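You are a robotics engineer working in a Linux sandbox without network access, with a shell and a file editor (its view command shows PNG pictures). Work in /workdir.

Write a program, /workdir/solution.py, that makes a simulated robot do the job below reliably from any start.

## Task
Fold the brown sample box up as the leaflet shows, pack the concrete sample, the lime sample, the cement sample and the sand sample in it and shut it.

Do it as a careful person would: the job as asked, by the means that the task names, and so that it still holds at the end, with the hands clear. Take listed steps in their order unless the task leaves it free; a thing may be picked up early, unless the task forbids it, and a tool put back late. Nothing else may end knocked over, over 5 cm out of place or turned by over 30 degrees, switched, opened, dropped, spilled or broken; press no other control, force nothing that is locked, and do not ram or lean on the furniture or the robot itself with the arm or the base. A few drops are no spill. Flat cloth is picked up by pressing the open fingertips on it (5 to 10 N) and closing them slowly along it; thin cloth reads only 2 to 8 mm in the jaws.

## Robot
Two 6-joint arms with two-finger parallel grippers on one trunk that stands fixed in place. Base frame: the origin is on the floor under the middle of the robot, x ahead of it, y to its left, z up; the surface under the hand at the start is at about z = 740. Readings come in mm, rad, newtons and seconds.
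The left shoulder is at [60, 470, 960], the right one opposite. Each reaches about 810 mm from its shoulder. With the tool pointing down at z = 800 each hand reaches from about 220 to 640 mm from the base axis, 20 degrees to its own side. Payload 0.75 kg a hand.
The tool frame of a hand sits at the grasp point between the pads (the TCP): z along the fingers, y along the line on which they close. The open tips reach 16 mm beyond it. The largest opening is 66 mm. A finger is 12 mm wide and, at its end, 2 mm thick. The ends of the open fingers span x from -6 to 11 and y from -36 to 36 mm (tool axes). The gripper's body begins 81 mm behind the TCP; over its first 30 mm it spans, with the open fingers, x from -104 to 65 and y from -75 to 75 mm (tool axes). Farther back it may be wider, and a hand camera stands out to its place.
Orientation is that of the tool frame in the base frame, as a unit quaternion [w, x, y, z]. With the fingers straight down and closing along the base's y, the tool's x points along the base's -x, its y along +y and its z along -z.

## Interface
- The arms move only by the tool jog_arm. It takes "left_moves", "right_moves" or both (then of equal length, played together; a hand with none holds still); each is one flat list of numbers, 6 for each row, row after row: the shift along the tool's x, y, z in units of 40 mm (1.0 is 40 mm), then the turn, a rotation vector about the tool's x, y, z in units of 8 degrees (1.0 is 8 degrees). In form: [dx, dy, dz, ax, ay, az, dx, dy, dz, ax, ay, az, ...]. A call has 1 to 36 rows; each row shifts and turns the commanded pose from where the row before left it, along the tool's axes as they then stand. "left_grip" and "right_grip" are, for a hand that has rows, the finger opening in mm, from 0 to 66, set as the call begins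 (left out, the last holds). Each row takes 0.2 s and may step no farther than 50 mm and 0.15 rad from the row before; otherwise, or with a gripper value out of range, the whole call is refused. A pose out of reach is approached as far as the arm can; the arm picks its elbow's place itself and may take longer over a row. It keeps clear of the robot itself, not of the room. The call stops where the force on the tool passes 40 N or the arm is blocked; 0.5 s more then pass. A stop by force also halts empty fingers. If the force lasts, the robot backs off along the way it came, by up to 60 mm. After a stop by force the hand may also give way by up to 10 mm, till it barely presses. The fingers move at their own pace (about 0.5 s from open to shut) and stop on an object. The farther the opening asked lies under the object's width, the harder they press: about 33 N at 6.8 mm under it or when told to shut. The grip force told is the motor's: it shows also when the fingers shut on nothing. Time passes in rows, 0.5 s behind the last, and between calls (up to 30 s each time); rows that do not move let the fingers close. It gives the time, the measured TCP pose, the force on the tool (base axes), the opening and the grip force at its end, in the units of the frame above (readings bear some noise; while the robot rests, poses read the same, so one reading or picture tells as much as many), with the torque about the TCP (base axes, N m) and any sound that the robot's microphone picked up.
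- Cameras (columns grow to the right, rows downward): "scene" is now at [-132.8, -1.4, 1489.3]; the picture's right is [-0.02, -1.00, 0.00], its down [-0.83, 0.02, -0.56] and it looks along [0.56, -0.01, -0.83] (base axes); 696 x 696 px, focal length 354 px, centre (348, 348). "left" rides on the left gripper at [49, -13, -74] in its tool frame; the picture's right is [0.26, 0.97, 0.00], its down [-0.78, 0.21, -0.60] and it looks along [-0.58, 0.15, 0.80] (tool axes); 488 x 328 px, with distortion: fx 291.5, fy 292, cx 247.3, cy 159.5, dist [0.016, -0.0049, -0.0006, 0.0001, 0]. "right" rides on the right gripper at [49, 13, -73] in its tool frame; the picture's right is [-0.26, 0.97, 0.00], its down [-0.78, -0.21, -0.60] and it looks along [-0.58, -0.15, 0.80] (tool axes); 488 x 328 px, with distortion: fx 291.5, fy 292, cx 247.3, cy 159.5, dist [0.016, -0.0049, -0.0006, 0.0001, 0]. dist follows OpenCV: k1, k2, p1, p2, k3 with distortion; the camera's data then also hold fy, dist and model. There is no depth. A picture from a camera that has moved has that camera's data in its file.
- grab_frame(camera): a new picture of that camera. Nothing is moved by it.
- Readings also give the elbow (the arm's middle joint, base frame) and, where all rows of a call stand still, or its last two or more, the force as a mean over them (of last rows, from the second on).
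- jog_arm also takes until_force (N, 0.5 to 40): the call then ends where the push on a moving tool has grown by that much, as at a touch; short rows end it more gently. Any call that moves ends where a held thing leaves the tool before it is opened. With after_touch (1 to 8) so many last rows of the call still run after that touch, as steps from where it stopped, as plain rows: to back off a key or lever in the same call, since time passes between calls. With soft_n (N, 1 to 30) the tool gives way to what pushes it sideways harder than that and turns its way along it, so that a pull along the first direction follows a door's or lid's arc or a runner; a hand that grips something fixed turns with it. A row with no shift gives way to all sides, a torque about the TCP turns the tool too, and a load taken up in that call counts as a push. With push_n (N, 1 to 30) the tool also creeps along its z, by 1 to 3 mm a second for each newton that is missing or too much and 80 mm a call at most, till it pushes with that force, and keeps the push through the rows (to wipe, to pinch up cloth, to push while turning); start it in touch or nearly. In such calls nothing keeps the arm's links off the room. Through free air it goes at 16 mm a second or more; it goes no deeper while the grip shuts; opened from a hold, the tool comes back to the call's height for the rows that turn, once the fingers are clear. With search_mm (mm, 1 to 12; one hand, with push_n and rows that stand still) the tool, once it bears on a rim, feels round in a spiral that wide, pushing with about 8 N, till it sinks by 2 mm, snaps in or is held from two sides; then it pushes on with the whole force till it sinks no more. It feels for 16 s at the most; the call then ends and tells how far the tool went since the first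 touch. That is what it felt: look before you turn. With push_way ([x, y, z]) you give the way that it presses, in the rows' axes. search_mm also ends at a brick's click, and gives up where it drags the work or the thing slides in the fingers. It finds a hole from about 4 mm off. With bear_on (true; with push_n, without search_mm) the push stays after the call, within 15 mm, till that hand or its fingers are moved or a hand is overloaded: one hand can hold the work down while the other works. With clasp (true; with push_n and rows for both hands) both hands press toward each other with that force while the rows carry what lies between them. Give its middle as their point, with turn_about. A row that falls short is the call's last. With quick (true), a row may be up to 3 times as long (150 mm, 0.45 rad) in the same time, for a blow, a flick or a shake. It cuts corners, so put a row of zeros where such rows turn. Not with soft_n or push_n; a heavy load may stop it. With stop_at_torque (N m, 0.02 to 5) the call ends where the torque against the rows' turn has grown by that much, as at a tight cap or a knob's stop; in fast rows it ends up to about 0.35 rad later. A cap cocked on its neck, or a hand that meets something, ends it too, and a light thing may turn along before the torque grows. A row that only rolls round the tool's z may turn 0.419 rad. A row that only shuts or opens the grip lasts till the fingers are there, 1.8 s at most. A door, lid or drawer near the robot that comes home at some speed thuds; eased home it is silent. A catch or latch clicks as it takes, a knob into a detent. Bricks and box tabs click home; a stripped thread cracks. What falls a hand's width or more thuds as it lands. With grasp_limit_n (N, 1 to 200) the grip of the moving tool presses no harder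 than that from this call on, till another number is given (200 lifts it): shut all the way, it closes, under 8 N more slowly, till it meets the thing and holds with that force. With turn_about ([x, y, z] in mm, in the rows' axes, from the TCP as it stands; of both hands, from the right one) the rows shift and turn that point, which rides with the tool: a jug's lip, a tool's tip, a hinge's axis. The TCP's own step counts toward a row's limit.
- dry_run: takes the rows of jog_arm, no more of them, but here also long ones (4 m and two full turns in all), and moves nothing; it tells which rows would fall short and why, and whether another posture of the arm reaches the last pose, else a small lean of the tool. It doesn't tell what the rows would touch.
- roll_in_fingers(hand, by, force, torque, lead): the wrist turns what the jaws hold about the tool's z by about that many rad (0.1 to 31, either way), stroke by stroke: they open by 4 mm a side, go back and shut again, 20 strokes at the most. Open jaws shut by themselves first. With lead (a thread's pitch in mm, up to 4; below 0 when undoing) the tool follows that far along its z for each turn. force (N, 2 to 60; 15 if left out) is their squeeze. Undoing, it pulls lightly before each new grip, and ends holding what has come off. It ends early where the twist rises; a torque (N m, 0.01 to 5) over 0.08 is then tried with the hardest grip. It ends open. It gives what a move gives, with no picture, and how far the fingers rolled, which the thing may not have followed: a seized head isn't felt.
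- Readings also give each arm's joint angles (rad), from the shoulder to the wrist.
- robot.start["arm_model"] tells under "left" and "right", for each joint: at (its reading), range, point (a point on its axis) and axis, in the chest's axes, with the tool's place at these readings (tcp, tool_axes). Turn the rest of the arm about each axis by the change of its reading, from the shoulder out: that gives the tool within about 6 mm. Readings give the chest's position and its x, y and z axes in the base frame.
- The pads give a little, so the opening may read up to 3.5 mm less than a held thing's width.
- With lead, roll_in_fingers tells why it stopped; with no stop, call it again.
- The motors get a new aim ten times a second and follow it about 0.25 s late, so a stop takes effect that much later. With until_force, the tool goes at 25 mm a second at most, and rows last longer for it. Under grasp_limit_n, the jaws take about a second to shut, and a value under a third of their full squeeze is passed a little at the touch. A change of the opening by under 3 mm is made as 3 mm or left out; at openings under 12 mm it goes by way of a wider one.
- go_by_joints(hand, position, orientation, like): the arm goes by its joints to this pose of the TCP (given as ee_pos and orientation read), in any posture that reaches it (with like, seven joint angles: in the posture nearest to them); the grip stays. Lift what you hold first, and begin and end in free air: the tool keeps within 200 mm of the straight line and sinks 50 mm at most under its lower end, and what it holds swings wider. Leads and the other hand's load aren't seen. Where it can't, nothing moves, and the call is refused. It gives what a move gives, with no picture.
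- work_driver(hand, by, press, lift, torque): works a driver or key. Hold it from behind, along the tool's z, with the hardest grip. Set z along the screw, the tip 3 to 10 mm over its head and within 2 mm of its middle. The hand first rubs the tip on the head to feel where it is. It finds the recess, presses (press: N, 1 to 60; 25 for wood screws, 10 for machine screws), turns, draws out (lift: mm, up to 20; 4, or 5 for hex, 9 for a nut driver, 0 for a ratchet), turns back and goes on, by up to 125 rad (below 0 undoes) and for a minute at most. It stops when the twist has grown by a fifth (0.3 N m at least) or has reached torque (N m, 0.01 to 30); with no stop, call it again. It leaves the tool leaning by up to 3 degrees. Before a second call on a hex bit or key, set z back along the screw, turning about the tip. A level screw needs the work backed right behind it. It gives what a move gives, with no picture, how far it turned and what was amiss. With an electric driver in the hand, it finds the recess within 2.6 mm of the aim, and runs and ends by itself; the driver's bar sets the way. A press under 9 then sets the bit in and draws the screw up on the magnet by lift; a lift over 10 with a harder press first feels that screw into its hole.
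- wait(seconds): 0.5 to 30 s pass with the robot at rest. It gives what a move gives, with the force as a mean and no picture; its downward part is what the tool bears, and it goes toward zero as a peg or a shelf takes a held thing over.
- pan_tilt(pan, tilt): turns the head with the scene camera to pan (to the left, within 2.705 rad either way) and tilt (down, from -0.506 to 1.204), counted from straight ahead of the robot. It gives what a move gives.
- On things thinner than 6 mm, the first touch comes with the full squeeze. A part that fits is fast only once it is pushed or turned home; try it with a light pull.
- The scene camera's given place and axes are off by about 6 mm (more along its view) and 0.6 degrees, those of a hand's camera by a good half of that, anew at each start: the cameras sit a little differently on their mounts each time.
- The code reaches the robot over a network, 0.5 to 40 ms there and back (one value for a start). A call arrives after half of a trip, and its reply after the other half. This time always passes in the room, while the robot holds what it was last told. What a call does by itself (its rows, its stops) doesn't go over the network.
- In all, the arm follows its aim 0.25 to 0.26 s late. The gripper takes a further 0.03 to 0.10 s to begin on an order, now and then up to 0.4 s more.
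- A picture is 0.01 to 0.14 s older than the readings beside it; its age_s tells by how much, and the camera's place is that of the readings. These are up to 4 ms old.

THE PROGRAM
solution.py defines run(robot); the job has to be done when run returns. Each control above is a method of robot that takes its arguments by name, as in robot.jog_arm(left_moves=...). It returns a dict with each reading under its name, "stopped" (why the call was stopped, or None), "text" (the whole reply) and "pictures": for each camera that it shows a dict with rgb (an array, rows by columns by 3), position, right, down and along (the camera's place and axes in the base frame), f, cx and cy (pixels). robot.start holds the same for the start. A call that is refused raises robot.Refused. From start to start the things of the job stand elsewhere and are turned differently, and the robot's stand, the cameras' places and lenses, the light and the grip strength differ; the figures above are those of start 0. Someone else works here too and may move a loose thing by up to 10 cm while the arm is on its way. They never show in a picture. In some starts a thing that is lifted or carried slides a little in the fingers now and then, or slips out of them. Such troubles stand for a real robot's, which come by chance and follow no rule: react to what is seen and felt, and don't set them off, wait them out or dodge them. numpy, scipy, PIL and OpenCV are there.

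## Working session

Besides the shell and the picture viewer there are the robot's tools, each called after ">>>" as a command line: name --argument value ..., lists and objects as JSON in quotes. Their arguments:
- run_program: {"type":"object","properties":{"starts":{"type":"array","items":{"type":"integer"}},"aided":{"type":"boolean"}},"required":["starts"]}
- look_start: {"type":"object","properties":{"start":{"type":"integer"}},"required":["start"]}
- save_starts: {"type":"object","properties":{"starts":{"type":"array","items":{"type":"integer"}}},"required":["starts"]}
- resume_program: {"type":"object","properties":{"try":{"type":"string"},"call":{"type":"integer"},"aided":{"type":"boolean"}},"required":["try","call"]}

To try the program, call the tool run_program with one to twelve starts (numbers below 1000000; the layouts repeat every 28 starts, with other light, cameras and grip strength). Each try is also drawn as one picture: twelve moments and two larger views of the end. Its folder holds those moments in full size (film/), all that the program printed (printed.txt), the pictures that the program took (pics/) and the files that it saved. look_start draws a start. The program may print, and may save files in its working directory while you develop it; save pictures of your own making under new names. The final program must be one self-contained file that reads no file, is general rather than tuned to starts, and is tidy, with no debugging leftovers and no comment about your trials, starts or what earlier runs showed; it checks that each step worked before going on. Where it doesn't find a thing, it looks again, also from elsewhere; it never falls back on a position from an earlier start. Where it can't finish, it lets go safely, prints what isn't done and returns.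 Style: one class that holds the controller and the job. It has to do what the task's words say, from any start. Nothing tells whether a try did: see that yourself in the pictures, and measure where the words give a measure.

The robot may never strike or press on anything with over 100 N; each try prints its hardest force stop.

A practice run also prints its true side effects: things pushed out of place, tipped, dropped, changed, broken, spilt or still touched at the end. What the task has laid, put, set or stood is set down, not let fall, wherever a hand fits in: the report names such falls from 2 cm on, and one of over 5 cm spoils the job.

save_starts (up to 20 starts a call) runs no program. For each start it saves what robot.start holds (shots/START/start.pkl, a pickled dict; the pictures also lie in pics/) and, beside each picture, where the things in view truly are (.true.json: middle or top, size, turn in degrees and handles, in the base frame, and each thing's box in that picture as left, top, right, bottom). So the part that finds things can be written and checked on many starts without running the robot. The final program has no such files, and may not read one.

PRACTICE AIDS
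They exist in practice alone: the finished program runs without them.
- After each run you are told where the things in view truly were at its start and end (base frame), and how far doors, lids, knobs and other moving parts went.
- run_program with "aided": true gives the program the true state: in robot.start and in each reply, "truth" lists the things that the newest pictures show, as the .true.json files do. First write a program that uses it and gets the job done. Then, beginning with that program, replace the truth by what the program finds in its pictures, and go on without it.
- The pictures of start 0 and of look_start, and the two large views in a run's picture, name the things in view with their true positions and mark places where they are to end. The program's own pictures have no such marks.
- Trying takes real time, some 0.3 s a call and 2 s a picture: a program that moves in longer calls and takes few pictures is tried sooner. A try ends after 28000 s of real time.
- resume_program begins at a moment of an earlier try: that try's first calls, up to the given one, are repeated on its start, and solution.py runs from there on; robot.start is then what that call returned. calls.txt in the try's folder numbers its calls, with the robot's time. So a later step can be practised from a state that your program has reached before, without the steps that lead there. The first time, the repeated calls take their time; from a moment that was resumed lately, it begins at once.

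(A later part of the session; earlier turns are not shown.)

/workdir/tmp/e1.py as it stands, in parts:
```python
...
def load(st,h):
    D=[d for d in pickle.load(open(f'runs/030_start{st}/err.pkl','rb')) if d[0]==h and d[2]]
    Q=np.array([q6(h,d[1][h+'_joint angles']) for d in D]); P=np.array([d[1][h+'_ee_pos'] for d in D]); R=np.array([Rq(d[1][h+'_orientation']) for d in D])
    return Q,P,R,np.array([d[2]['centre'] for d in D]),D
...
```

```bash
cd /workdir && cat src/h_shut.py src/x_run.py; cat dev.py job.py mk.py st.sh tr.sh; cat tmp/show2.py tmp/front.py
```

```text
    # ---------------------------------------------------------------- the lid

    def behind_lid(self, wall, lid, along, width, tilt, force):
        """An aim for a fingertip of the lid hand on the back of the lid, `along` from its hinge,
        with the back wall and the lid at these angles over the table."""
        way, normal = cos_sin(lid), cos_sin(lid + 90)
        v, z = np.array([71.7, CARD / 2]) + 43.1 * cos_sin(wall) + along * way - normal * CARD / 2
        return self.finger(self.lid_hand, v, z, width, tilt, -force * normal[0], force * normal[1])

    def lid_end(self):
        """The place (v, z) of the crease between the lid and its flap."""
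        wall = self.folds.get('back wall', 0)
        return np.array([71.7, 0]) + 43.1 * cos_sin(wall) + 133 * cos_sin(wall + self.folds.get('lid', 0))

    def see_lid(self, views):
        """Find the angles of the back wall and the lid, which may be far from what is expected of them."""
        sprung = [(wall, lid) for wall in range(0, 57, 14) for lid in range(0, 57, 14)]
        return self.choose_shape(views, BACK, sprung + [(70, 30), (70, 70), (75, 90), (88, 78), (88, 92)])

    def raise_back_wall(self):
        """Get a finger under the lid and push it up, until the back wall stands against the ears."""
        hand = self.lid_hand

        def under(angle, share):
            bend = self.folds.get('lid', 0)
            lid = angle + bend + share * (.64 * max(bend, 0) + 10)
            return self.behind_lid(angle, lid, 112, OPEN, np.interp(angle, (30, 90), (45, 30)), 1.2 * share)

        self.folding = BACK
        self.bring_box()
        self.hold_floor()
        v, z = self.lid_end()
        self.come_down(hand, self.finger(hand, v + 32, max(z - 20, 12), OPEN, 45), OPEN)
        self.move({hand: [self.finger(hand, v + ahead, max(z - 25, 3), OPEN, 45) for ahead in (10, -18)]}, step=8)
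        rest = self.folds.get('back wall', 0)
        self.move({hand: [under(angle, min((angle - rest) / 15, 1)) for angle in np.linspace(rest + 5, 70, 7)]}, step=8)
        self.lead(hand, [under(angle, 1) for angle in (78, 86, 91, 91)])
        self.wait(5)
        self.trim[hand] = np.zeros(6)
        self.move({hand: [under(angle, 0) for angle in (80, 65, 50, 35)] + [self.backed(under(35, 0), 90)]}, step=15)
        self.folds['back wall'] = 42
        self.see_lid([self.clear_view()])
        if not self.back_is_up():
            raise RuntimeError('the back wall has not come up')

    def cupped(self, tilt, push):
        """The lid hand's aim with its outer fingertip behind the back wall; the less it is tilted,
        the lower its inner fingertip holds the lid."""
        return self.finger(self.lid_hand, 72, min(26 + tilt / 2, 38), OPEN, tilt, push, -3)

    def lay_lid_over(self):
        """Push the back wall upright, and the lid over the box."""
        hand, wall, bend = self.lid_hand, self.folds['back wall'], max(self.folds['lid'], 0)
        self.bear_down(self.front_hand, self.finger(self.front_hand, -65, 46, -36, 56, 0, -8), 36)
        if wall + bend < 72:
            self.come_down(hand, self.finger(hand, self.lid_end()[0] + 85, 90, -70, 45), OPEN)
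            way = [self.behind_lid(angle, angle * 1.1 + bend, 105, -70, 45, 1)
                   for angle in np.linspace(wall - 10, 90, 6) if angle + bend < 100]
            way += [self.behind_lid(91, lid, along, -70, 45, 3) for lid, along in ((108, 100), (112, 58), (125, 58), (138, 58))
                    if lid > 90 + bend]
            self.move({hand: way}, step=10)
        else:
            way = [self.behind_lid(angle, angle, -7, OPEN, 56, 2) for angle in np.linspace(wall - 8, 90, 6)]
            self.come_down(hand, self.finger(hand, 165, 34, OPEN, 56), OPEN)
            self.move({hand: way + [self.cupped(48, 2)]}, step=5)
        self.lead(hand, [self.cupped(tilt, 2) for tilt in (42, 34, 29)])
        self.move({self.front_hand: [self.finger(self.front_hand, v, z, -36, 56) for v, z in ((-66, 49), (-76, 54), (-112, 60))]}, step=10)
        self.holding_down = None
        self.folds.update({'back wall': 90, 'lid': 65, 'flap': 58})

    def lower_lid(self, tilt, angle):
        """Tilt the lid hand on until the lid is seen at this angle. Returns the hand's tilt."""
        for _ in range(4):
            self.track([self.look('scene')], ['lid', 'flap'])
            if self.folds['lid'] > angle - 2:
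                break
            tilt -= .8 * min(angle - self.folds['lid'], 8)
            self.lead(self.lid_hand, [self.cupped(tilt, 2)])
        return tilt

    def tuck_flap(self, tilt):
        """Sweep the flap's edge in over the front wall, and lower it into the box along the fingers."""
        front, back = self.front_hand, self.lid_hand

        def ramp(v, z, push=0):
            return self.finger(front, v, z, -4, 35, push)

        self.move({front: ramp(-112, 66)}, {front: 0}, step=12)
        tilt = self.lower_lid(tilt, 68)
        high = np.clip(self.lid_end()[1] - 26, 52, 66)
        self.move({front: ramp(-96, high)}, step=8)
        self.settle(front)
        self.move({front: [ramp(-82, high - 2, 1), ramp(-71, 52, 3), ramp(-58, 50, 4), ramp(-55, 47, 4)],
                   back: [self.cupped(tilt, push) for push in (2, 3, 4, 4)]}, step=3, force_step=1.5)
        self.lead(front, [ramp(-55, 47, 4)])
        for tilt in np.linspace(tilt - 4, min(tilt - 16, 10), 4):
            self.make_up(back)
            self.move({back: self.cupped(tilt, 4), front: ramp(-57, 47, 3)}, step=3)
            if self.reading[back + '_contact_force'][2] > 20:
                break
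        self.trim[front] = np.zeros(6)
        self.move({front: ramp(-70, 59), back: self.cupped(tilt, 1)}, step=3, force_step=2)
        self.move({front: [ramp(-90, 70), ramp(-95, 95)]}, step=12)
        self.trim[back] = np.zeros(6)
        self.move({back: [self.finger(back, 79, 58, OPEN, 14), self.finger(back, 100, 110, OPEN, 14)]}, step=10)
        self.folds.update({'back wall': 86, 'lid': 90, 'flap': 88})

    def press_lid(self):
        """Press the lid's end flush with the walls, and give the creases time to set."""
        def press(z):
            return self.aim((0, -46, z), leaning(-V, 20), (8, 0, 16))

        hand = self.front_hand
        self.come_down(hand, press(self.lid_end()[1] + 14), 50, 9)
        for z in (60, 54, 49, 46, 45):
            self.lead(hand, [press(z)])
            if self.reading[hand + '_contact_force'][2] > 14:
                break
        self.wait(20)
        self.lift_off(hand)
        self.folds.update({'back wall': 87, 'lid': 93})

    def lid_gape(self, views):
        """By how many degrees the lid is from lying level."""
        self.locate_box(views[0], 0)
        if self.see_lid(views) < .6:
            raise RuntimeError('the box is not where it can be made out')
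        return 180 - self.folds['back wall'] - self.folds['lid']

    def tuck_flap_again(self, gape):
        """Take the lid as it lies, with the flap's edge caught on the front wall, and tuck that in."""
        self.come_down(self.front_hand, self.finger(self.front_hand, -112, 66, -4, 35), 0, 9)
        self.come_down(self.lid_hand, self.finger(self.lid_hand, 86, 44, OPEN, gape + 10), OPEN, 9)
        self.lead(self.lid_hand, [self.cupped(gape + 7, 1)])
        self.tuck_flap(gape + 7)

    def shut(self):
        """Shut the lid, and see that it stays so."""
        if not self.back_is_up():
            self.raise_back_wall()
        if (gape := self.lid_gape([self.clear_view()])) > 30:
            self.bring_box()
            self.lay_lid_over()
            self.tuck_flap(29)
            gape = self.lid_gape([self.clear_view()])
        if gape < 13:
            self.press_lid()
            self.wait(10)
            gape = self.lid_gape([self.clear_view(), self.inspect(self.lid_hand, 0, 20, elevation=35)])
            self.park(*HANDS)
            if gape < 5 and self.folds['back wall'] > 80:
                return
        if 9 < gape <= 30:
            self.tuck_flap_again(gape)
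        raise RuntimeError('the lid has not stayed shut')


    # ---------------------------------------------------------------- the job

    def let_go(self):
        """After a mishap: set down what is held, open the fingers, draw the hands back and park them."""
        if self.in_hand and self.reading[self.in_hand + '_width'] > 25:
            point, axes, offset, _ = self.aimed[self.in_hand]
            with suppress(RuntimeError):
                self.move({self.in_hand: (np.r_[point[:2], TABLE + 20], axes, offset, ZERO)}, step=5, until_force=20)
        self.holding_down = self.in_hand = None
        for hand in HANDS:
            tcp, axes = self.true_pose(hand)
            here = self.aimed[hand] = tcp + axes @ TIP, axes, TIP, ZERO
            self.trim[hand] = np.zeros(6)
            if here[0][2] < TABLE + 100 or self.card_gap(self.hand_cloud(hand, here)) < 15:
                width = self.reading[hand + '_width']
                self.move({hand: self.backed(here, 5)}, {hand: min(width + 10, OPEN) if width > 3 else 0}, rows=3, grasp_limit_n=200)
                self.move({hand: [self.backed(here, 45), self.above(self.backed(here, 45), 130)]}, step=15)
        self.park(*HANDS)

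    def see_folding(self, scene):
        """Find how far the folds that are being made have got."""
        if self.folding == FRONT:
            self.see_front()
        elif self.folding == BACK:
            self.see_lid([scene])
        elif 'flap' in self.folding:
            self.see_flap()
        elif self.folding:
            name, = self.folding
            hand = self.lid_hand if name[0] == 'wing' else self.front_hand
            self.measure([scene, self.inspect_panel(hand, name)], name)

    def take_stock(self):
        """After a mishap: find the box again, whose shape may have changed too."""
        scene, box, folds, found = self.look('scene'), self.box, self.folds, []
        for angles in [(), ()] + [(40, 10), (70, 30), (80, 70), (88, 92)] * (self.folding == BACK):
            if angles:
                self.box, self.folds = box, folds | dict(zip(BACK, angles))
            self.locate_box(scene, 0)
            self.see_folding(scene)
            found.append((self.track([scene]), self.box, dict(self.folds)))
            if found[-1][0] > .85:
                break
        _, self.box, self.folds = max(found, key=lambda item: item[0])

    def attempt(self, step, tries=6):
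        """Do a step; if it goes wrong, let go, look and do it again. Gives the last trouble if it never works."""
        troubles, trouble = (RuntimeError, ValueError, self.robot.Refused), None
        for _ in range(tries):
            try:
                if trouble:
                    self.let_go()
                if trouble and self.leaflet:
                    self.take_stock()
                step()
                return None
            except troubles as error:
                trouble = error
        with suppress(*troubles):
            self.let_go()
        return trouble

    def steps(self):
        """The job, in the leaflet's order."""
        return [('finding the flat box', self.calibrate),
                ('raising the near side', partial(self.fold_side, -1)),
                ('raising the far side', partial(self.fold_side, 1)),
                ('folding the front ears in', lambda: self.fold_ears(self.front_hand)),
                ('folding the back ears in', lambda: self.fold_ears(self.lid_hand)),
                ('rolling the front wall over the ears', self.fold_front),
                ('raising the near wing', partial(self.fold_wing, -1)),
                ('raising the far wing', partial(self.fold_wing, 1)),
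                ('raising the flap', self.fold_flap),
                ('raising the back wall', self.raise_back_wall),
                ('packing the samples', self.pack),
                ('shutting the lid', self.shut)]

    def do_job(self):
        steps = self.steps()
        for i, (_, step) in enumerate(steps):
            if trouble := self.attempt(step):
                print(f'Stopped, as {trouble}. Not done: {", ".join(name for name, _ in steps[i:])}.')
                return
        print('The box is folded, packed and shut.')


def run(robot):
    BoxPacker(robot).do_job()


# ======================================================== dev harness
import pickle, traceback, time
np.set_printoptions(precision=1, suppress=True, linewidth=220)
LOG = []
def log(*a):
    LOG.append(' '.join(str(x) for x in a)); open('log.txt', 'w').write('\n'.join(LOG) + '\n')
def short(n): return n.replace('brown sample box', '').strip()
ABBR = {'left side': 'S-', 'right side': 'S+', 'left back ear': 'BE-', 'right back ear': 'BE+', 'left front ear': 'FE-', 'right front ear': 'FE+',
        'front wall': 'fw', 'wall top': 'wt', 'inner wall': 'iw', 'back wall': 'bw', 'lid': 'lid', 'left lid wing': 'W-', 'right lid wing': 'W+', 'lid flap': 'fl'}
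class Dev(BoxPacker):
    split = (); tries = 3; folding = []; to_pack = SAMPLES
    def __init__(s, robot):
        s.calls = 0; s.stage = 0; s.T = {}; s.seen = {}; s.shown = {}; s.quiet = False; s.tag = ''
        class Cnt:
            def __getattr__(_, k):
                f = getattr(robot, k)
                if not callable(f) or isinstance(f, type): return f
                def g(**kw): s.calls += 1; return f(**kw)
                return g
        if 'STATE' in globals():
            s.robot = Cnt(); s.reading = {}; s.in_step = True; s.__dict__.update(pickle.loads(STATE)); s.pics = []
            if 'clock' not in s.reading: s.reading = {'text': '', 'stopped': None}; s.wait(.5)
        else: super().__init__(Cnt()); s.note(robot.start)
        s.states = {}; s.pics = []
    def note(s, r):
        super().note(r); s.seen = {short(t['name']): t for t in r.get('truth', [])}; s.T.update(s.seen)
    def state(s):
        o = ''
        if '' in s.T:
            t = s.T['']; b = (*t['centre'][:2], t['yaw'], t['tilt'])
            if s.shown.get('b') is None or np.abs(np.array(b) - s.shown['b']).max() > .6: o += f"box({b[0]:.0f},{b[1]:.0f},{b[2]:.1f},t{b[3]:.0f}) "; s.shown['b'] = np.array(b)
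        for n, t in s.seen.items():
            if 'now' in t and abs(t['now'] - s.shown.get(n, 0)) > .9: o += f"{ABBR[n]}={t['now']:.0f} "; s.shown[n] = t['now']
        return o + ' '.join(l for l in s.reading['text'].split('\n') if 'heard' in l) + (s.reading['stopped'] or '')
    def show(s, hands):
        o = f"[{s.reading['clock']:.0f}] {s.tag} "; B = s.box_axes(); I = lambda v: '(' + ','.join(f'{x:.0f}' for x in np.round(v) + 0) + ')'
        for h in hands:
            p, R = s.true_pose(h); a = s.aimed[h]; at = p + R @ a[2]
            o += f"{h[0]}{I(B.T @ (at - s.at(0, 0, 0)))}e{I(B.T @ (at - a[0]))}"
            if s.reading[h + '_width'] < 64: o += f"w{s.reading[h + '_width']:.0f}"
            if a[3].any(): o += f"F{I(B.T @ s.reading[h + '_contact_force'])}"
            o += ' '
        log(o + s.state()); s.tag = ''
    def move(s, paths, *a, **k):
        import sys
        s.tag = s.tag or f'{sys._getframe(1).f_code.co_name}'
        n = max(len(p) if isinstance(p, list) else 1 for p in paths.values())
        if s.tag in s.split and n > 1:
            t = s.tag
            for i in range(n): s.tag = t; s.move({h: p[min(i, len(p) - 1)] if isinstance(p, list) else p for h, p in paths.items()}, *a, **k)
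            return
        try: super().move(paths, *a, **k)
        finally:
            if not s.quiet and (s.tag not in ('travel', 'settle', 'come_down') or s.reading['stopped']): s.show(paths)
            elif not s.quiet and (t := s.state()): log(s.tag, t)
            s.tag = ''
    def wait(s, t):
        super().wait(t)
        if not s.quiet and t > 1: log(f'wait{t}', s.state())
    def view_of(s, c, p):
        v = super().view_of(c, p); s.pics.append((c, p, {k: x for k, x in s.reading.items() if k not in ('pictures', 'text')}, s.calls, s.box.copy(), dict(s.folds), dict(s.T))); return v
    def track(s, views, free=(), **k):
        r = super().track(views, free, **k)
        if not s.quiet: log('track', [v['camera'] for v in views], f'{r:.2f}', s.box, ' '.join(f'{n}={s.folds[n]:.0f}' for n in free), s.state())
        return r
    def go(s, steps):
        try:
            for i, f in enumerate(steps + [None]):
                if i < s.stage: continue
                s.stage = i
                s.states[i] = (s.calls, pickle.dumps({**{k: v for k, v in s.__dict__.items() if k not in ('robot', 'reading', 'states', 'pics', 'split')}, 'reading': {k: v for k, v in s.reading.items() if k not in ('pictures', 'truth', 'arm_model')}}))
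                log(f'=== stage {i} after call {s.calls}')
                def g():
                    try: s.quiet = i == 0; f()
                    except Exception as e: s.quiet = False; log('TROUBLE', ' < '.join(x.name for x in traceback.extract_tb(e.__traceback__)[:0:-1] if x.name not in ('move', 'jog'))[:90], repr(e)[:200]); raise
                    s.quiet = False
                    if i == 0 and hasattr(s, "shares"): log('shares', min(s.shares), s.box, s.state(), s.table_edge, s.leaflet)
                if f and (t := s.attempt(g, s.tries)): log('GAVE UP', t); return
        except Exception: log(traceback.format_exc(limit=-3)[-500:])
        finally: pickle.dump(s.states, open('states.pkl', 'wb')); pickle.dump(s.pics, open('pics.pkl', 'wb'))
def run(robot):
    s=Dev(robot); s.split=()
    s.go([f for _,f in s.steps()])
import sys,pickle,glob
src=''.join(open(f).read() for f in sorted(glob.glob('src/[a-y]_*.py')))+open('dev.py').read()
if len(sys.argv)>2:
    S=pickle.load(open(f'runs/{sys.argv[1]}/states.pkl','rb')); c,b=S[int(sys.argv[2])]
    if len(sys.argv)>3: d=pickle.loads(b); d['stage']=int(sys.argv[3]); b=pickle.dumps(d)
    src+=f'STATE={b!r}\n'; print('resume at call',c)
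open('solution.py','w').write(src+open('job.py').read()); compile(open('solution.py').read(),'s','exec')
#!/bin/bash
# st.sh RUN START STAGE: that stage's log
cd /workdir; sed 's/  */ /g' runs/$1_start$2/log.txt | awk -v k=$3 '/=== stage/{p=($3==k)} p' | sed 's/; the commanded.*//; s/ (the readings.*//' | cut -c1-${W:-150}
#!/bin/bash
# tr.sh RUN: troubles per start
cd /workdir; for d in runs/$1_start*; do echo "## $d: $(grep '=== stage' $d/log.txt | tail -1)"; awk '/=== stage/{s=$3} /TROUBLE/{print s": "$0}' $d/log.txt | sed "s/TROUBLE //; s/RuntimeError//; s/ (the readings.*//; s/; the commanded.*//; s/ < /</g" | cut -c1-170; done
"""show2.py RUN:call ...: zoomed scene pictures"""
import sys,pickle,cv2,numpy as np
ims=[]
for a in sys.argv[1:]:
    run,n=a.split(':'); P=pickle.load(open(f'/workdir/runs/{run}/pics.pkl','rb')); S=pickle.load(open(f'/workdir/runs/{run}/states.pkl','rb'))
    if n.startswith('s'): st,k=map(int,n[1:].split('+')); p=[p for p in P if p[3]>S[st][0]][k]
    else: p=[p for p in P if p[3]>=int(n)][0]
    im=np.ascontiguousarray(p[1]['rgb'][...,::-1]); im=cv2.resize(im[270:385,266:437],(488,328),interpolation=cv2.INTER_CUBIC) if p[0]=='scene' else im.copy()
    cv2.putText(im,f'{run} {p[3]}',(4,16),0,.5,(0,0,255),1); ims.append(im)
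while len(ims)%3 and len(ims)>3: ims.append(0*ims[0])
cv2.imwrite('/workdir/tmp/m.png',np.vstack([np.hstack(ims[i:i+3]) for i in range(0,len(ims),3)]))
import sys,re,glob
for d in sys.argv[1:]:
    for f in sorted(glob.glob(f'runs/{d}_start*/log.txt')):
        L=open(f).read().split('=== stage 5')
        if len(L)<2: continue
        st={'fw':0,'wt':0,'iw':0}; o=[]; last=None; mx=dict(st)
        for l in L[1].split('=== stage 6')[0].split('\n'):
            m=re.match(r'\[\d+\] (\w+)',l); tag=m and m.group(1)
            tag={'lead':last,'swing_edge':'raise_panel'}.get(tag,tag)
            if tag and tag!=last:
                if last in('crease_wall_top','raise_panel','roll_front','pinch_front','click_front','bend_front_over'): o.append(f"{last[:5]} {st['fw']},{st['wt']},{st['iw']}(max {mx['fw']},{mx['wt']},{mx['iw']})")
                last=tag; mx=dict(st)
            for k,v in re.findall(r'\b(fw|wt|iw)=(-?\d+)',l): st[k]=int(v); mx[k]=max(mx[k],int(v))
        print(f[5:-8],' | '.join(o[:6]))
```

```bash
cd /workdir && python3 tmp/front.py 076; W=170 ./st.sh 076 18 5 | head -120
```

```text
076_start15 creas 2,38,1(max 16,79,13) | raise 39,38,2(max 76,59,5) | roll_ 83,52,3(max 83,52,3) | roll_ 90,70,108(max 90,98,108) | pinch 90,81,98(max 90,81,108)
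076_start16 creas 0,46,5(max 4,91,17) | raise 14,46,5(max 35,64,5) | raise 38,46,5(max 80,46,5) | roll_ 77,66,8(max 77,66,8) | roll_ 89,70,108(max 91,98,108) | pinch 90,81,98(max 90,81,108)
076_start18 creas 0,48,5(max 0,93,17) | raise 41,48,5(max 78,70,5) | roll_ 70,48,5(max 70,48,5) | roll_ 80,22,99(max 82,40,99) | pinch 54,4,116(max 80,23,120)
076_start19 creas 0,44,4(max 6,90,16) | raise 40,47,6(max 77,74,6) | roll_ 73,66,7(max 73,66,7) | roll_ 90,70,110(max 91,99,110) | pinch 90,81,98(max 90,81,110)
076_start20 creas 0,48,1(max 3,94,15) | raise 40,48,1(max 82,70,2) | roll_ 78,67,4(max 78,67,4) | roll_ 90,74,107(max 90,90,107) | pinch 90,80,99(max 90,80,107)
076_start22 creas 0,48,1(max 2,91,15) | raise 39,49,1(max 76,69,1) | roll_ 76,68,4(max 76,68,4) | roll_ 90,70,110(max 91,98,110) | pinch 90,80,99(max 90,80,110)
076_start24 creas 1,48,2(max 1,96,15) | raise 3,64,4(max 3,64,4) | raise 39,48,1(max 77,68,2) | roll_ 76,70,4(max 76,70,4) | roll_ 90,77,103(max 91,99,108) | pinch 90,82,98(max 90,82,103)
076_start25 creas 1,45,1(max 6,90,14) | raise 39,45,1(max 75,68,3) | roll_ 76,67,4(max 76,67,4) | roll_ 89,81,100(max 91,99,100) | pinch 90,82,97(max 90,82,100)
076_start26 creas 0,47,4(max 0,92,15) | raise 42,47,4(max 80,74,5) | roll_ 76,63,6(max 76,63,6) | roll_ 89,78,101(max 91,99,101) | pinch 90,81,98(max 90,81,104)
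076_start27 creas 0,47,1(max 0,92,15) | raise 41,47,1(max 80,69,2) | roll_ 75,66,3(max 75,66,3) | roll_ 89,78,102(max 91,98,104) | pinch 90,81,98(max 90,81,102)
076_start6 creas 1,48,1(max 2,93,15) | raise 41,48,1(max 79,68,1) | roll_ 76,67,3(max 76,67,3) | roll_ 90,73,106(max 90,98,106) | pinch 90,81,98(max 90,81,106)
076_start9 creas 6,32,1(max 18,69,14) | raise 22,53,5(max 22,53,5) | raise 38,51,2(max 74,59,2) | roll_ 70,70,4(max 70,70,4) | roll_ 90,71,108(max 90,98,108) | pinch 90,80,99(max 90,80,108)
=== stage 5 after call 314
[651] lift_off l(4,-50,27)e(1,2,-1)w0 box(398,65,177.0,t0) 
track ['scene'] 1.00 [403.6 61.9 178. ] 
track ['scene'] 1.00 [403.7 62. 178.1] 
[666] bear_down r(-3,58,2)e(-3,3,-1)w0F(1,-2,22) 
track ['scene'] 1.00 [403.8 61.9 178.2] 
[674] crease_wall_top l(0,-168,-1)e(0,0,0)F(1,0,10) 
[675] crease_wall_top l(1,-163,-1)e(1,-1,0)F(7,-21,6) r(-3,59,2)e(-3,4,-1)w0F(3,9,26) 
[680] crease_wall_top l(1,-144,37)e(1,7,0)F(-1,-11,5) box(399,64,177.0,t0) iw=17 wt=40 
[682] crease_wall_top l(0,-121,47)e(0,9,7)F(-4,0,7) r(-4,59,2)e(-4,4,-1)w0F(1,0,22) wt=70 
[683] lead l(0,-122,47)e(0,3,5)F(-3,-1,8) iw=15 
[684] lead l(1,-108,47)e(1,9,4)F(4,-3,16) wt=87 
[685] lead l(0,-105,47)e(0,6,4)F(4,-1,17) wt=91 
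[686] lead l(0,-104,46)e(0,6,3)F(-2,5,24) wt=93 
[687] lead l(0,-105,46)e(0,4,3)F(-4,8,25) 
[689] crease_wall_top l(1,-152,79)e(1,3,-1) r(-4,59,3)e(-5,4,0)w0F(1,0,25) iw=5 wt=48 
track ['left', 'scene'] 1.00 [404.7 61.4 177.9] front wall=-2 wall top=53 
track ['left', 'scene'] 0.81 [403.7 61. 178.3] front wall=10 wall top=33 
track ['left', 'scene'] 0.99 [404.6 61.2 177.9] front wall=-0 wall top=51 
[703] swing_edge l(-5,-129,-1)e(-5,-7,0)F(8,-8,11) fw=1 wt=53 
[704] swing_edge l(-1,-117,0)e(-1,0,1)F(5,-18,10) r(-3,58,2)e(-4,4,-1)w0F(2,7,25) fw=3 wt=70 
[708] swing_edge l(7,-86,28)e(7,17,-3)F(-1,-4,-5) wt=48 fw=68 
[711] raise_panel l(-1,-154,18)e(-1,2,-2) r(-3,59,2)e(-4,4,-1)w0F(0,-2,22) fw=32 
track ['left', 'scene'] 0.76 [406.8 60.1 177.5] 
track ['left', 'scene'] 0.99 [406.3 60.7 177.8] front wall=29 
[725] swing_edge l(-1,-117,12)e(-1,0,4) 
[727] swing_edge l(0,-107,11)e(0,1,3)F(5,-6,2) r(-2,58,2)e(-4,4,-1)w0F(2,5,25) fw=34 
[730] swing_edge l(0,-81,32)e(0,7,5)F(3,-8,0) box(399,64,177.0,t2) bw=2 fw=75 FE-=86 
[731] lead l(0,-80,29)e(0,0,-4)F(-8,0,-4) box(399,64,177.0,t0) bw=1 fw=78 
[732] lead l(3,-81,29)e(3,-1,-3)F(-5,0,-6) fw=77 
[736] raise_panel l(1,-109,87)e(1,2,-3) r(-2,58,2)e(-5,4,-1)w0F(3,1,24) fw=41 FE-=85 
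track ['left', 'scene'] 1.00 [405.9 60.7 177.9] front wall=39 wall top=53 
track ['left', 'scene'] 1.00 [405.8 60.7 177.9] front wall=38 wall top=54 
track ['left', 'scene'] 0.71 [405.8 60.8 177.9] front wall=41 wall top=0 
[751] roll_front l(-5,-49,71)e(-5,1,5)w55F(4,-6,0) box(400,63,177.0,t1) fw=70 S-=82 
[753] straddle l(-6,-67,48)e(-6,-9,3)w53F(9,-15,14) box(401,63,177.0,t0) iw=6 wt=50 fw=67 
[754] straddle l(-6,-67,47)e(-6,-9,1)w53F(11,-19,15) box(401,62,177.0,t0) wt=52 
[756] straddle l(-8,-65,33)e(-8,-10,-5)w49F(0,-13,0) box(403,61,177.0,t0) iw=11 wt=81 fw=54 
[757] straddle l(-7,-64,28)e(-7,-9,-3)w47F(-3,-15,0) wt=88 
[758] straddle l(-7,-62,27)e(-7,-7,1)w46F(-2,-18,5) iw=14 wt=89 fw=57 FE-=92 FE+=92 
[759] straddle l(-7,-59,26)e(-7,-3,6)w46F(-1,-19,8) box(403,60,177.0,t0) fw=64 FE-=100 FE+=100 S-=83 S+=83 
[760] straddle l(-7,-55,19)e(-7,2,7)w43F(-6,-16,14) iw=21 fw=71 FE-=108 FE+=108 S-=91 S+=91 
[762] straddle l(-4,-55,12)e(-4,3,5)w38F(-10,-12,12) iw=78 fw=82 wt=40 FE-=110 FE+=110 S-=92 S+=92 
[763] roll_front l(-4,-57,12)e(-4,3,5)w35 box(402,61,177.0,t0) iw=97 fw=80 wt=24 FE-=88 FE+=90 S-=86 S+=86 
[764] roll_front l(-4,-57,12)e(-4,5,5)w35 box(402,61,178.0,t0) iw=98 wt=23 
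[765] roll_front l(-3,-58,11)e(-3,7,3)w35 iw=99 FE+=89 
[766] roll_front l(-3,-59,12)e(-3,8,3)w35 wt=22 
[767] roll_front l(-2,-60,11)e(-2,9,1)w35 box(401,62,178.0,t0) 
[768] pinch_front l(-1,-60,13)e(-1,9,2)w35 iw=101 fw=75 wt=18 FE+=88 
[770] pinch_front l(0,-63,12)e(0,5,1)w33 box(400,63,179.0,t1) iw=114 fw=78 wt=12 FE+=89 S-=89 S+=89 
[772] pinch_front l(0,-62,12)e(0,6,1)w33 box(400,63,179.0,t0) iw=113 fw=73 wt=9 
[774] pinch_front l(0,-63,13)e(0,5,2)w33 box(400,63,179.0,t1) fw=78 iw=118 wt=8 FE-=93 FE+=93 S-=91 S+=91 
[775] pinch_front l(1,-62,13)e(1,7,2)w33 box(400,63,179.0,t0) fw=73 wt=5 FE-=89 FE+=89 S-=90 S+=90 
[777] pinch_front l(1,-63,13)e(1,6,2)w33 box(400,63,179.0,t1) fw=78 iw=120 wt=6 bw=2 FE-=95 FE+=95 S-=92 S+=92 
[778] pinch_front l(1,-62,12)e(1,6,1)w33 box(400,63,179.0,t0) iw=118 fw=73 wt=4 bw=1 FE-=89 FE+=89 S-=91 S+=91 
[780] pinch_front l(1,-63,15)e(1,6,4)w33 box(400,63,179.0,t2) fw=78 iw=120 bw=2 FE-=96 FE+=96 S-=92 S+=92 
[782] pinch_front l(1,-62,12)e(1,6,1)w33 box(400,63,179.0,t0) iw=119 fw=73 bw=0 FE-=89 FE+=89 S-=91 S+=91 
[784] pinch_front l(1,-63,15)e(1,6,4)w33 box(400,63,179.0,t2) fw=78 iw=120 bw=2 FE-=96 FE+=96 S-=92 S+=92 
[785] pinch_front l(1,-63,10)e(1,5,-1)w33 box(400,63,179.0,t0) iw=116 wt=9 bw=0 
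[786] pinch_front l(1,-64,10)e(1,5,-1)w34 fw=76 iw=108 wt=17 
[788] pinch_front l(1,-64,10)e(1,5,-1)w35 fw=75 iw=102 wt=23 
[790] pinch_front l(1,-64,10)e(1,5,-1)w33 fw=76 iw=116 wt=8 FE-=89 FE+=89 
[791] pinch_front l(6,-60,73)e(6,9,-7)w33 box(396,69,179.0,t26) fw=54 wt=4 bw=26 FE-=87 FE+=87 S+=90 S-=90 
[794] lift_off r(-1,55,19)e(0,1,-9)w0 box(400,73,178.0,t25) fw=55 iw=118 bw=18 FE-=89 FE+=89 lid=5 
travel box(309,460,-180.0,t46) fw=33 iw=119 FE-=81 FE+=81 S-=86 S+=86 bw=10 
track ['scene'] 0.00 [405.8 60.7 177.9] 
track ['scene'] 0.00 [557.9 -91.5 222.4] 
TROUBLE locate_box < click_front < fold_front RuntimeError('the box is not where it can be made out')
track ['scene'] 0.00 [558.7 -92.4 222.2] 
track ['scene'] 0.07 [ 703.8 -158.3 265.9] 
track ['scene'] 0.08 [ 702.5 -157.2 265.6] box(308,459,-180.0,t46) 
track ['scene'] 0.14 [ 841.5 -226.6 259.1] 
GAVE UP the left hand cannot reach [ 480. -157. 890.]
```

```bash
cd /workdir && for n in 19 22 26 9; do echo "-- $n"; W=150 ./st.sh 076 $n 5 | grep -E "roll_front|straddle" | head -13; done; ls runs/076_start18 runs/076_start18/film
```

```text
-- 19
[738] roll_front l(-1,-45,70)e(-1,5,4)w54F(4,-5,4) wt=66 iw=7 fw=73 FE-=86 
[739] straddle l(-2,-61,44)e(-2,-3,-1)w50F(6,-7,6) wt=67 fw=77 FE-=87 FE+=87 
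[740] straddle l(-2,-60,44)e(-2,-2,-1)w50F(0,-4,2) wt=66 fw=79 FE-=88 FE+=89 
[741] straddle l(-1,-55,41)e(-1,1,3)w48F(0,-3,-1) iw=9 fw=87 FE-=97 FE+=99 S-=83 
[742] straddle l(-1,-53,36)e(-1,2,4)w45F(3,-5,8) wt=74 iw=11 fw=91 FE-=102 FE+=103 S+=85 S-=86 
[743] straddle l(-2,-53,28)e(-2,2,2)w42F(5,-6,11) wt=84 iw=20 FE-=100 FE+=101 S-=90 S+=90 
[745] straddle l(-1,-55,21)e(-1,1,1)w36F(1,-5,7) box(400,61,179.0,t0) wt=99 iw=23 FE-=94 FE+=94 S-=91 S+=91 
[747] straddle l(-1,-57,13)e(-1,0,1)w31F(2,-2,4) iw=44 FE-=92 FE+=92 
[748] straddle l(1,-58,7)e(1,1,0)w28F(3,-3,6) iw=53 
[749] roll_front l(0,-59,7)e(0,2,1)w26 iw=58 wt=98 FE-=90 FE+=90 
[751] roll_front l(1,-60,8)e(1,3,0)w24 iw=62 fw=88 wt=96 
[752] roll_front l(0,-62,7)e(0,3,-1)w20 iw=76 wt=87 S-=90 S+=89 
[754] roll_front l(1,-64,8)e(1,2,-1)w15 iw=96 wt=74 S+=88 
-- 22
[714] roll_front l(-3,-48,69)e(-3,2,3)w54F(4,-4,3) wt=68 iw=4 fw=76 FE-=86 S+=83 
[715] straddle l(-3,-63,46)e(-3,-5,1)w51F(4,-7,6) wt=71 
[716] straddle l(-2,-61,45)e(-2,-3,-1)w51F(3,-7,5) fw=79 FE-=90 FE+=88 
[717] straddle l(-3,-55,40)e(-3,0,2)w48F(-1,-5,1) iw=6 fw=91 FE-=104 FE+=100 S+=84 S-=84 
[718] straddle l(-3,-56,35)e(-3,-1,3)w45F(0,-6,5) wt=72 iw=15 S+=86 S-=86 
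[719] straddle l(-3,-55,30)e(-3,0,5)w40F(8,-13,17) wt=84 iw=19 FE-=100 S+=89 S-=89 
[721] straddle l(-4,-56,20)e(-4,0,0)w37F(0,-7,13) wt=99 iw=26 FE-=93 FE+=93 S-=91 S+=91 
[723] straddle l(3,-57,7)e(3,0,-5)w34F(1,-5,6) box(406,66,180.0,t0) iw=47 wt=98 FE+=91 FE-=90 
[725] straddle l(3,-59,4)e(3,-1,-3)w28F(4,-8,5) iw=56 FE+=90 
[728] roll_front l(2,-60,4)e(2,0,-3)w26 box(406,65,179.0,t0) iw=67 fw=88 wt=89 FE-=90 
[730] roll_front l(2,-62,4)e(2,1,-4)w22 iw=73 
[731] roll_front l(3,-63,4)e(3,2,-5)w19 iw=86 wt=80 
[733] roll_front l(2,-65,4)e(2,1,-5)w15 iw=98 wt=73 
-- 26
[739] roll_front r(1,-47,71)e(1,3,5)w54F(-4,-5,4) wt=63 iw=6 fw=76 FE+=87 FE-=87 
[740] straddle r(2,-60,44)e(2,-2,-1)w50F(-5,-7,4) wt=62 fw=85 FE+=97 FE-=89 
[741] straddle r(2,-59,46)e(2,-1,0)w51F(-4,-6,2) wt=57 fw=87 FE+=98 FE-=91 
[742] straddle r(2,-56,39)e(2,-1,1)w48F(0,-4,-1) wt=66 iw=9 fw=91 FE+=106 FE-=98 S+=82 
[743] straddle r(1,-56,33)e(1,-1,2)w45F(-3,-7,5) wt=75 iw=14 FE-=99 S-=86 S+=86 
[744] straddle r(2,-55,30)e(2,0,5)w42F(-7,-13,14) wt=80 iw=21 FE+=104 S-=88 S+=89 
[745] straddle r(4,-57,22)e(4,-1,3)w36F(-5,-11,13) box(396,-63,0.0,t0) wt=99 iw=22 FE+=94 FE-=94 S+=91 S-=91 
[746] straddle r(4,-58,13)e(4,-1,1)w33F(-3,-11,12) iw=41 
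[748] straddle r(3,-60,4)e(3,-2,-3)w28F(6,-2,5) iw=54 FE+=91 FE-=91 
[750] roll_front r(3,-62,4)e(3,-2,-3)w24 box(396,-64,0.0,t0) iw=61 fw=88 wt=97 FE+=90 FE-=90 
[751] roll_front r(2,-63,4)e(2,0,-4)w24 iw=65 wt=94 
[753] roll_front r(2,-66,4)e(2,-1,-4)w19 iw=85 wt=81 
[754] roll_front r(1,-67,5)e(1,-1,-4)w15 box(396,-64,0.0,t1) iw=98 wt=73 S+=90 
-- 9
[798] straddle r(3,-102,46)e(3,-5,1)w54F(1,-1,3) wt=48 fw=13 
[799] straddle r(2,-108,26)e(2,-3,0)w38F(1,0,3) iw=4 fw=11 
[800] straddle r(0,-109,16)e(0,-2,0)w30F(0,-1,3) 
[801] straddle r(1,-108,11)e(1,1,1)w24F(-5,-6,2) wt=51 fw=12 
[802] straddle r(1,-111,7)e(1,0,2)w17F(-6,-8,6) wt=62 iw=8 fw=8 
[803] straddle r(2,-110,7)e(2,1,2)w12F(-4,-6,7) iw=9 wt=76 fw=6 
[804] straddle r(2,-110,6)e(2,0,1)w10F(-4,-8,6) iw=8 wt=90 fw=4 
[809] straddle r(-3,-119,11)e(-3,-2,-1)w35 iw=2 wt=50 fw=5 
[811] straddle r(-1,-128,38)e(-1,-1,-2)w55 
[814] straddle r(1,-128,87)e(1,0,2)w55 
[876] roll_front r(-1,-46,70)e(-1,4,4)w54F(-5,-6,4) iw=4 wt=70 fw=70 FE+=84 FE-=86 S-=83 
[877] straddle r(0,-60,45)e(0,-2,0)w51F(-4,-5,6) wt=69 fw=77 FE+=90 FE-=87 
[878] straddle r(1,-59,44)e(1,-1,-2)w50F(-5,-7,6) fw=79 FE+=92 
runs/076_start18:
calls.txt
film
film.png
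log.txt
pics
pics.pkl
printed.txt
solution.py
states.pkl

runs/076_start18/film:
00_0s.png
01_72s.png
02_121s.png
03_157s.png
04_313s.png
05_391s.png
06_481s.png
07_570s.png
08_661s.png
09_716s.png
10_798s.png
11_800s.png
```

```bash
cd /workdir && for n in 16 24 9; do echo "-- $n"; W=170 ./st.sh 076 $n 5 | grep -B7 -A2 -E "TROUBLE" | head -14; done; echo; for n in 19 22 26 27 20 15 25 6; do W=170 ./st.sh 076 $n 5 | grep -E "swing_edge" | head -3; done
```

```text
-- 16
[763] swing_edge l(-1,-117,2)e(-1,0,3)F(4,-19,15) r(-3,55,2)e(-4,3,-1)w0F(-1,2,23) box(399,73,-180.0,t0) fw=2 wt=64 
[767] swing_edge l(0,-107,26)e(0,-3,-5)F(0,-14,-1) box(399,72,-180.0,t0) wt=51 fw=35 
[770] raise_panel l(2,-158,16)e(2,-1,-4) r(-2,55,1)e(-3,3,-1)w0F(-1,-1,24) wt=46 fw=14 
track ['left', 'scene'] 1.00 [401.1 67.4 179.9] 
track ['left', 'scene'] 1.00 [401.1 67.4 179.9] front wall=15 
[784] swing_edge l(1,-132,1)e(1,-11,2) 
[786] swing_edge l(-6,-102,23)e(0,0,0) r(-1,59,20)e(0,0,0)w0 stopped in row 5 (left hand): the force on the tool passed its limit at 40 N
TROUBLE swing_edge < raise_panel < fold_front RuntimeError('stopped in row 5 (left hand): the force on the tool passed its limit at 40 N
[787] let_go l(-1,-101,9)e(2,-2,-3) 
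[790] let_go l(-3,-109,128)e(1,-2,-2) 
-- 24
[658] lead l(6,-133,20)e(6,-24,-23)F(0,-2,1) iw=2 wt=56 
[660] crease_wall_top l(0,-155,77)e(0,0,-3) r(-1,56,5)e(-3,0,2)w0F(1,-2,29) wt=48 fw=1 
track ['left', 'scene'] 1.00 [ 413.5 65.5 -178.4] front wall=1 wall top=47 box(412,65,-179.0,t0) 
track ['left', 'scene'] 0.98 [ 413.5 64.9 -178.4] front wall=8 wall top=36 
track ['left', 'scene'] 1.00 [ 413.6 65.2 -178.4] front wall=2 wall top=44 
[675] swing_edge l(-5,-130,1)e(-5,-7,2)F(7,-9,17) wt=54 
[676] swing_edge l(-9,-90,24)e(0,0,0) r(2,60,24)e(0,0,0)w0 fw=3 wt=64 iw=4 stopped in row 4 (left hand): the force on the tool passed its limit at 40 N
TROUBLE swing_edge < raise_panel < fold_front RuntimeError('stopped in row 4 (left hand): the force on the tool passed its limit at 40 N
[677] let_go l(-6,-92,9)e(0,-5,-5) wt=58 
[679] let_go l(-8,-100,128)e(-2,-4,-2) box(412,66,-179.0,t0) iw=1 wt=48 fw=0 
-- 9

[691] swing_edge l(-5,-126,0)e(-5,-3,1)F(6,-6,4) wt=55 iw=6 
[692] swing_edge l(0,-115,0)e(0,1,1)F(9,-21,7) r(-1,54,2)e(-2,1,-1)w0F(1,7,26) fw=1 wt=74 
[696] swing_edge l(3,-90,32)e(3,13,2)F(-3,-4,-3) wt=47 fw=63 FE-=84 
[666] swing_edge l(-4,-133,1)e(-4,-10,2)F(9,-11,16) wt=52 
[667] swing_edge l(-3,-116,1)e(-3,0,2)F(4,-18,12) r(1,54,4)e(0,2,1)w0F(-1,5,25) fw=2 wt=69 
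[671] swing_edge l(-2,-108,24)e(-2,-4,-6)F(0,-14,1) wt=53 fw=36 
[692] swing_edge r(3,-127,0)e(3,-4,1)F(-5,-6,8) wt=57 iw=5 
[693] swing_edge r(1,-117,0)e(1,0,1)F(-2,-17,4) l(0,56,2)e(0,2,-1)w0F(-3,7,27) fw=1 wt=74 
[698] swing_edge r(-4,-92,32)e(-4,12,1)F(2,-5,-2) box(396,-63,1.0,t0) iw=4 wt=47 fw=64 
[728] swing_edge l(-3,-127,-1)e(-3,-4,0)F(4,-5,8) wt=56 iw=2 
[729] swing_edge l(0,-115,-1)e(0,2,0)F(6,-19,6) r(0,56,2)e(0,1,-1)w0F(2,6,27) fw=3 wt=69 
[733] swing_edge l(6,-89,30)e(6,15,-1)F(-2,-4,-5) iw=1 wt=47 fw=64 FE-=83 S+=82 
[721] swing_edge l(-2,-128,-1)e(-2,-5,0)F(8,-7,10) fw=1 wt=57 iw=2 
[723] swing_edge l(0,-117,-2)e(0,-1,-1)F(6,-20,10) r(0,55,3)e(-1,0,0)w0F(1,9,29) fw=3 wt=70 
[727] swing_edge l(8,-87,27)e(8,16,-2)F(-2,-5,-3) iw=1 wt=48 fw=67 
[721] swing_edge r(3,-128,0)e(3,-5,1)F(-3,-7,9) wt=51 iw=3 
[722] swing_edge r(-2,-113,0)e(-2,3,1)F(-5,-17,7) l(0,56,2)e(2,2,-1)w0F(-2,7,27) fw=7 wt=59 iw=5 
[726] swing_edge r(-2,-94,29)e(-2,10,0)F(2,-6,-3) iw=2 wt=38 fw=56 FE+=83 S+=84 
[697] swing_edge l(-5,-125,0)e(-5,-3,1)F(6,-7,8) wt=57 iw=3 
[698] swing_edge l(-1,-114,1)e(-1,2,2)F(8,-19,8) r(-2,55,3)e(-2,3,0)w0F(2,7,23) box(421,57,-178.0,t0) fw=3 wt=68 iw=1 
[702] swing_edge l(4,-90,29)e(4,13,-1)F(-3,-3,-3) box(422,57,-178.0,t0) wt=45 fw=61 
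[717] swing_edge l(-2,-128,-1)e(-2,-5,0)F(3,-5,4) wt=56 
[719] swing_edge l(4,-115,-1)e(4,1,0)F(7,-17,6) r(-2,57,0)e(-1,3,-3)w0F(1,3,26) fw=2 wt=68 
[722] swing_edge l(3,-104,26)e(3,-1,-2)F(3,-12,-1) box(404,45,179.0,t0) wt=52 fw=40 
```

```bash
cd /workdir && W=170 ./st.sh 076 26 7 | head -50; python3 - <<'E'
import pickle,numpy as np
np.set_printoptions(precision=1,suppress=True)
P=pickle.load(open('/workdir/runs/076_start26/pics.pkl','rb'))
last=None
for p in P:
    t=p[6].get('concrete sample')
    if t:
        s=(tuple(np.round(t['centre'])),round(t['yaw']),round(t.get('tilt',0)))
        if s!=last or p[3]>478: print(p[3],p[0],s, p[4])
        last=s
E
```

```text
=== stage 7 after call 480
track ['scene'] 1.00 [409.4 -66.4 -1.6] 
[901] carry r(95,-232,90)e(-4,-3,-9) 
[903] carry r(113,-254,45)e(-4,-2,-9) 
[906] carry r(120,-252,34)e(4,0,15) 
[910] carry r(116,-254,19)e(0,-2,0)w0 
TROUBLE carry < set_aside < clear_space < bring_box < fold_wing RuntimeError('the concrete sample is not in the fingers')
[911] let_go r(109,-258,7)e(-7,-4,-10)w0 
[913] let_go r(113,-256,119)e(-3,-2,-11)w0 
track ['scene'] 1.00 [409.4 -66.4 -1.7] 
track ['scene', 'left'] 1.00 [409.8 -66.6 -1.4] 
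track ['scene', 'left'] 1.00 [409.8 -66.6 -1.4] ('wing', 1)=1 
track ['scene'] 1.00 [409.4 -66.4 -1.6] 
track ['scene'] 0.99 [409.3 -66.4 -1.7] 
[931] carry r(115,-192,89)e(-4,0,-10) 
[933] carry r(128,-221,44)e(-4,-2,-10) 
[936] carry r(133,-218,23)e(1,1,4) 
[939] carry r(132,-217,21)e(0,2,2)w28 
TROUBLE carry < set_aside < clear_space < bring_box < fold_wing RuntimeError('the concrete sample is not in the fingers')
[940] let_go r(124,-220,9)e(-8,-2,-10)w38 
[942] let_go r(129,-218,116)e(-3,-1,-14)w38 
track ['scene'] 1.00 [409.3 -66.5 -1.7] 
track ['scene', 'left'] 1.00 [410.1 -66.8 -1.3] 
track ['scene', 'left'] 0.99 [410.2 -66.8 -1.2] ('wing', 1)=1 
track ['scene'] 1.00 [409.4 -66.5 -1.6] 
track ['scene'] 1.00 [409.3 -66.4 -1.7] 
TROUBLE way_between < route < travel < search_sample < see_samples < clear_space < bring_box < fol RuntimeError('the left hand cannot reach [311. 196. 926.]')
GAVE UP the left hand cannot reach [311. 196. 926.]
3 scene ((np.float64(516.0), np.float64(-322.0), np.float64(754.0)), 123, 0) [0. 0. 0.]
480 left ((np.float64(516.0), np.float64(-322.0), np.float64(754.0)), 123, 0) [409.5 -66.4  -1.7]
482 scene ((np.float64(516.0), np.float64(-322.0), np.float64(754.0)), 123, 0) [410.3 -65.6  -1.5]
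483 scene ((np.float64(516.0), np.float64(-322.0), np.float64(754.0)), 123, 0) [409.4 -66.4  -1.6]
487 right ((np.float64(516.0), np.float64(-322.0), np.float64(754.0)), 123, 0) [409.4 -66.4  -1.6]
496 scene ((np.float64(528.0), np.float64(-280.0), np.float64(760.0)), 120, 90) [409.4 -66.4  -1.6]
499 left ((np.float64(528.0), np.float64(-280.0), np.float64(760.0)), 120, 90) [409.4 -66.4  -1.7]
501 scene ((np.float64(528.0), np.float64(-280.0), np.float64(760.0)), 120, 90) [409.4 -66.4  -1.6]
502 scene ((np.float64(528.0), np.float64(-280.0), np.float64(760.0)), 120, 90) [409.3 -66.4  -1.7]
506 right ((np.float64(528.0), np.float64(-280.0), np.float64(760.0)), 120, 90) [409.3 -66.4  -1.7]
515 scene ((np.float64(525.0), np.float64(-280.0), np.float64(760.0)), 116, 90) [409.3 -66.4  -1.7]
518 left ((np.float64(525.0), np.float64(-280.0), np.float64(760.0)), 116, 90) [409.3 -66.5  -1.7]
520 scene ((np.float64(525.0), np.float64(-280.0), np.float64(760.0)), 116, 90) [409.4 -66.5  -1.6]
521 scene ((np.float64(525.0), np.float64(-280.0), np.float64(760.0)), 116, 90) [409.3 -66.4  -1.7]
```

```bash
cd /workdir && cat tmp/t3.py; python3 tmp/show2.py 076_start26:487 076_start26:506 076_start6:620; W=170 ./st.sh 076 6 10 | head -30
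```

```text
"""offline: measure on saved hand pictures of sides and wings"""
import pickle,cv2,numpy as np,sys,time
G={}; exec(open('/workdir/solution.py').read(),G); globals().update({k:v for k,v in G.items() if not k.startswith('__')})
for run in sys.argv[1:]:
    S=pickle.load(open(f'runs/{run}/states.pkl','rb')); P=pickle.load(open(f'runs/{run}/pics.pkl','rb')); o=[]
    for stage,kind,far in ((1,'side',-1),(2,'side',1),(6,'wing',-1),(7,'wing',1)):
        if stage not in S: continue
        s=BoxPacker.__new__(BoxPacker); s.__dict__.update(pickle.loads(S[stage][1])); name=(kind,-far*s.near_side())
        tn=('left ' if name[1]<0 else 'right ')+('side' if kind=='side' else 'lid wing')
        Q=[p for p in P if S[stage][0]<p[3]<=S.get(stage+1,[9999])[0]]
        for i,p in enumerate(Q):
            if p[0]=='scene' or p[5].get(name,0) not in (15,83,90): continue
            q=Q[i+1] if p[5][name]==15 else Q[i-1]
            if q[0]!='scene': continue
            vs=[]
            for x in (p,q): s.reading=x[2]; vs.append(s.view_of(x[0],x[1]))
            s.box=p[4]; s.folds=dict(p[5]); s.measure(vs,name); t=p[6][tn]['now']
            o.append(f'{kind[0]}{far:+d}:{s.folds[name]:.0f}/{t:.0f}'+'!!'*int(abs(s.folds[name]-t)>8))
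    print(run,*o)
=== stage 10 after call 614
track ['scene'] 0.99 [397.6 67.1 178.9] 
track ['scene'] 0.99 [397.7 67. 178.8] 
[1152] drag_box l(-2,-68,29)e(-2,0,3)w9 box(401,64,179.0,t3) 
[1154] drag_box l(-3,-71,28)e(-3,-3,2)w9 box(404,10,-180.0,t5) 
[1155] lead l(-3,-68,28)e(-3,0,2)w9 box(404,7,-179.0,t5) 
[1156] lead l(-2,-66,28)e(-2,1,2)w9 box(403,5,-180.0,t6) 
[1157] drag_box l(-2,-66,28)e(-2,1,2)w9 
[1159] drag_box l(2,-65,25)e(2,3,-1)w28 box(403,5,-180.0,t0) bw=36 
[1160] drag_box l(5,-67,73)e(5,1,-7)w28 
track ['scene'] 0.99 [400.4 5. 179.6] 
[1168] carry r(113,492,94)e(7,0,-5) 
TROUBLE carry < pack RuntimeError('the concrete sample is no longer where it was')
[1170] let_go r(118,492,89)e(5,0,-2) 
[1171] let_go r(117,492,129)e(5,0,-3) 
track ['scene'] 0.98 [400.5 4.8 179.7] 
track ['scene'] 1.00 [401.3 6.9 180.1] back wall=35 lid=16 
track ['scene'] 1.00 [401.8 6.9 180.5] back wall=31 lid=21 
track ['scene'] 1.00 [400.8 6.7 179.8] back wall=40 lid=11 
track ['scene'] 1.00 [401.3 6.9 180.2] 
track ['scene'] 0.99 [401.4 7. 180.1] 
[1178] carry r(119,491,95)e(7,-2,-4) 
TROUBLE carry < pack RuntimeError('the concrete sample is no longer where it was')
[1180] let_go r(123,490,90)e(5,-1,-2) 
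[1181] let_go r(123,490,129)e(4,-1,-3) 
track ['scene'] 0.99 [401.3 6.9 180.2] 
track ['scene'] 0.99 [401.4 7.1 180.2] back wall=35 lid=17 
track ['scene'] 0.99 [401.9 7.1 180.6] back wall=31 lid=22 
track ['scene'] 0.98 [402.5 7. 180.9] back wall=26 lid=27 
track ['scene'] 0.99 [401.4 7.1 180.2] 
```

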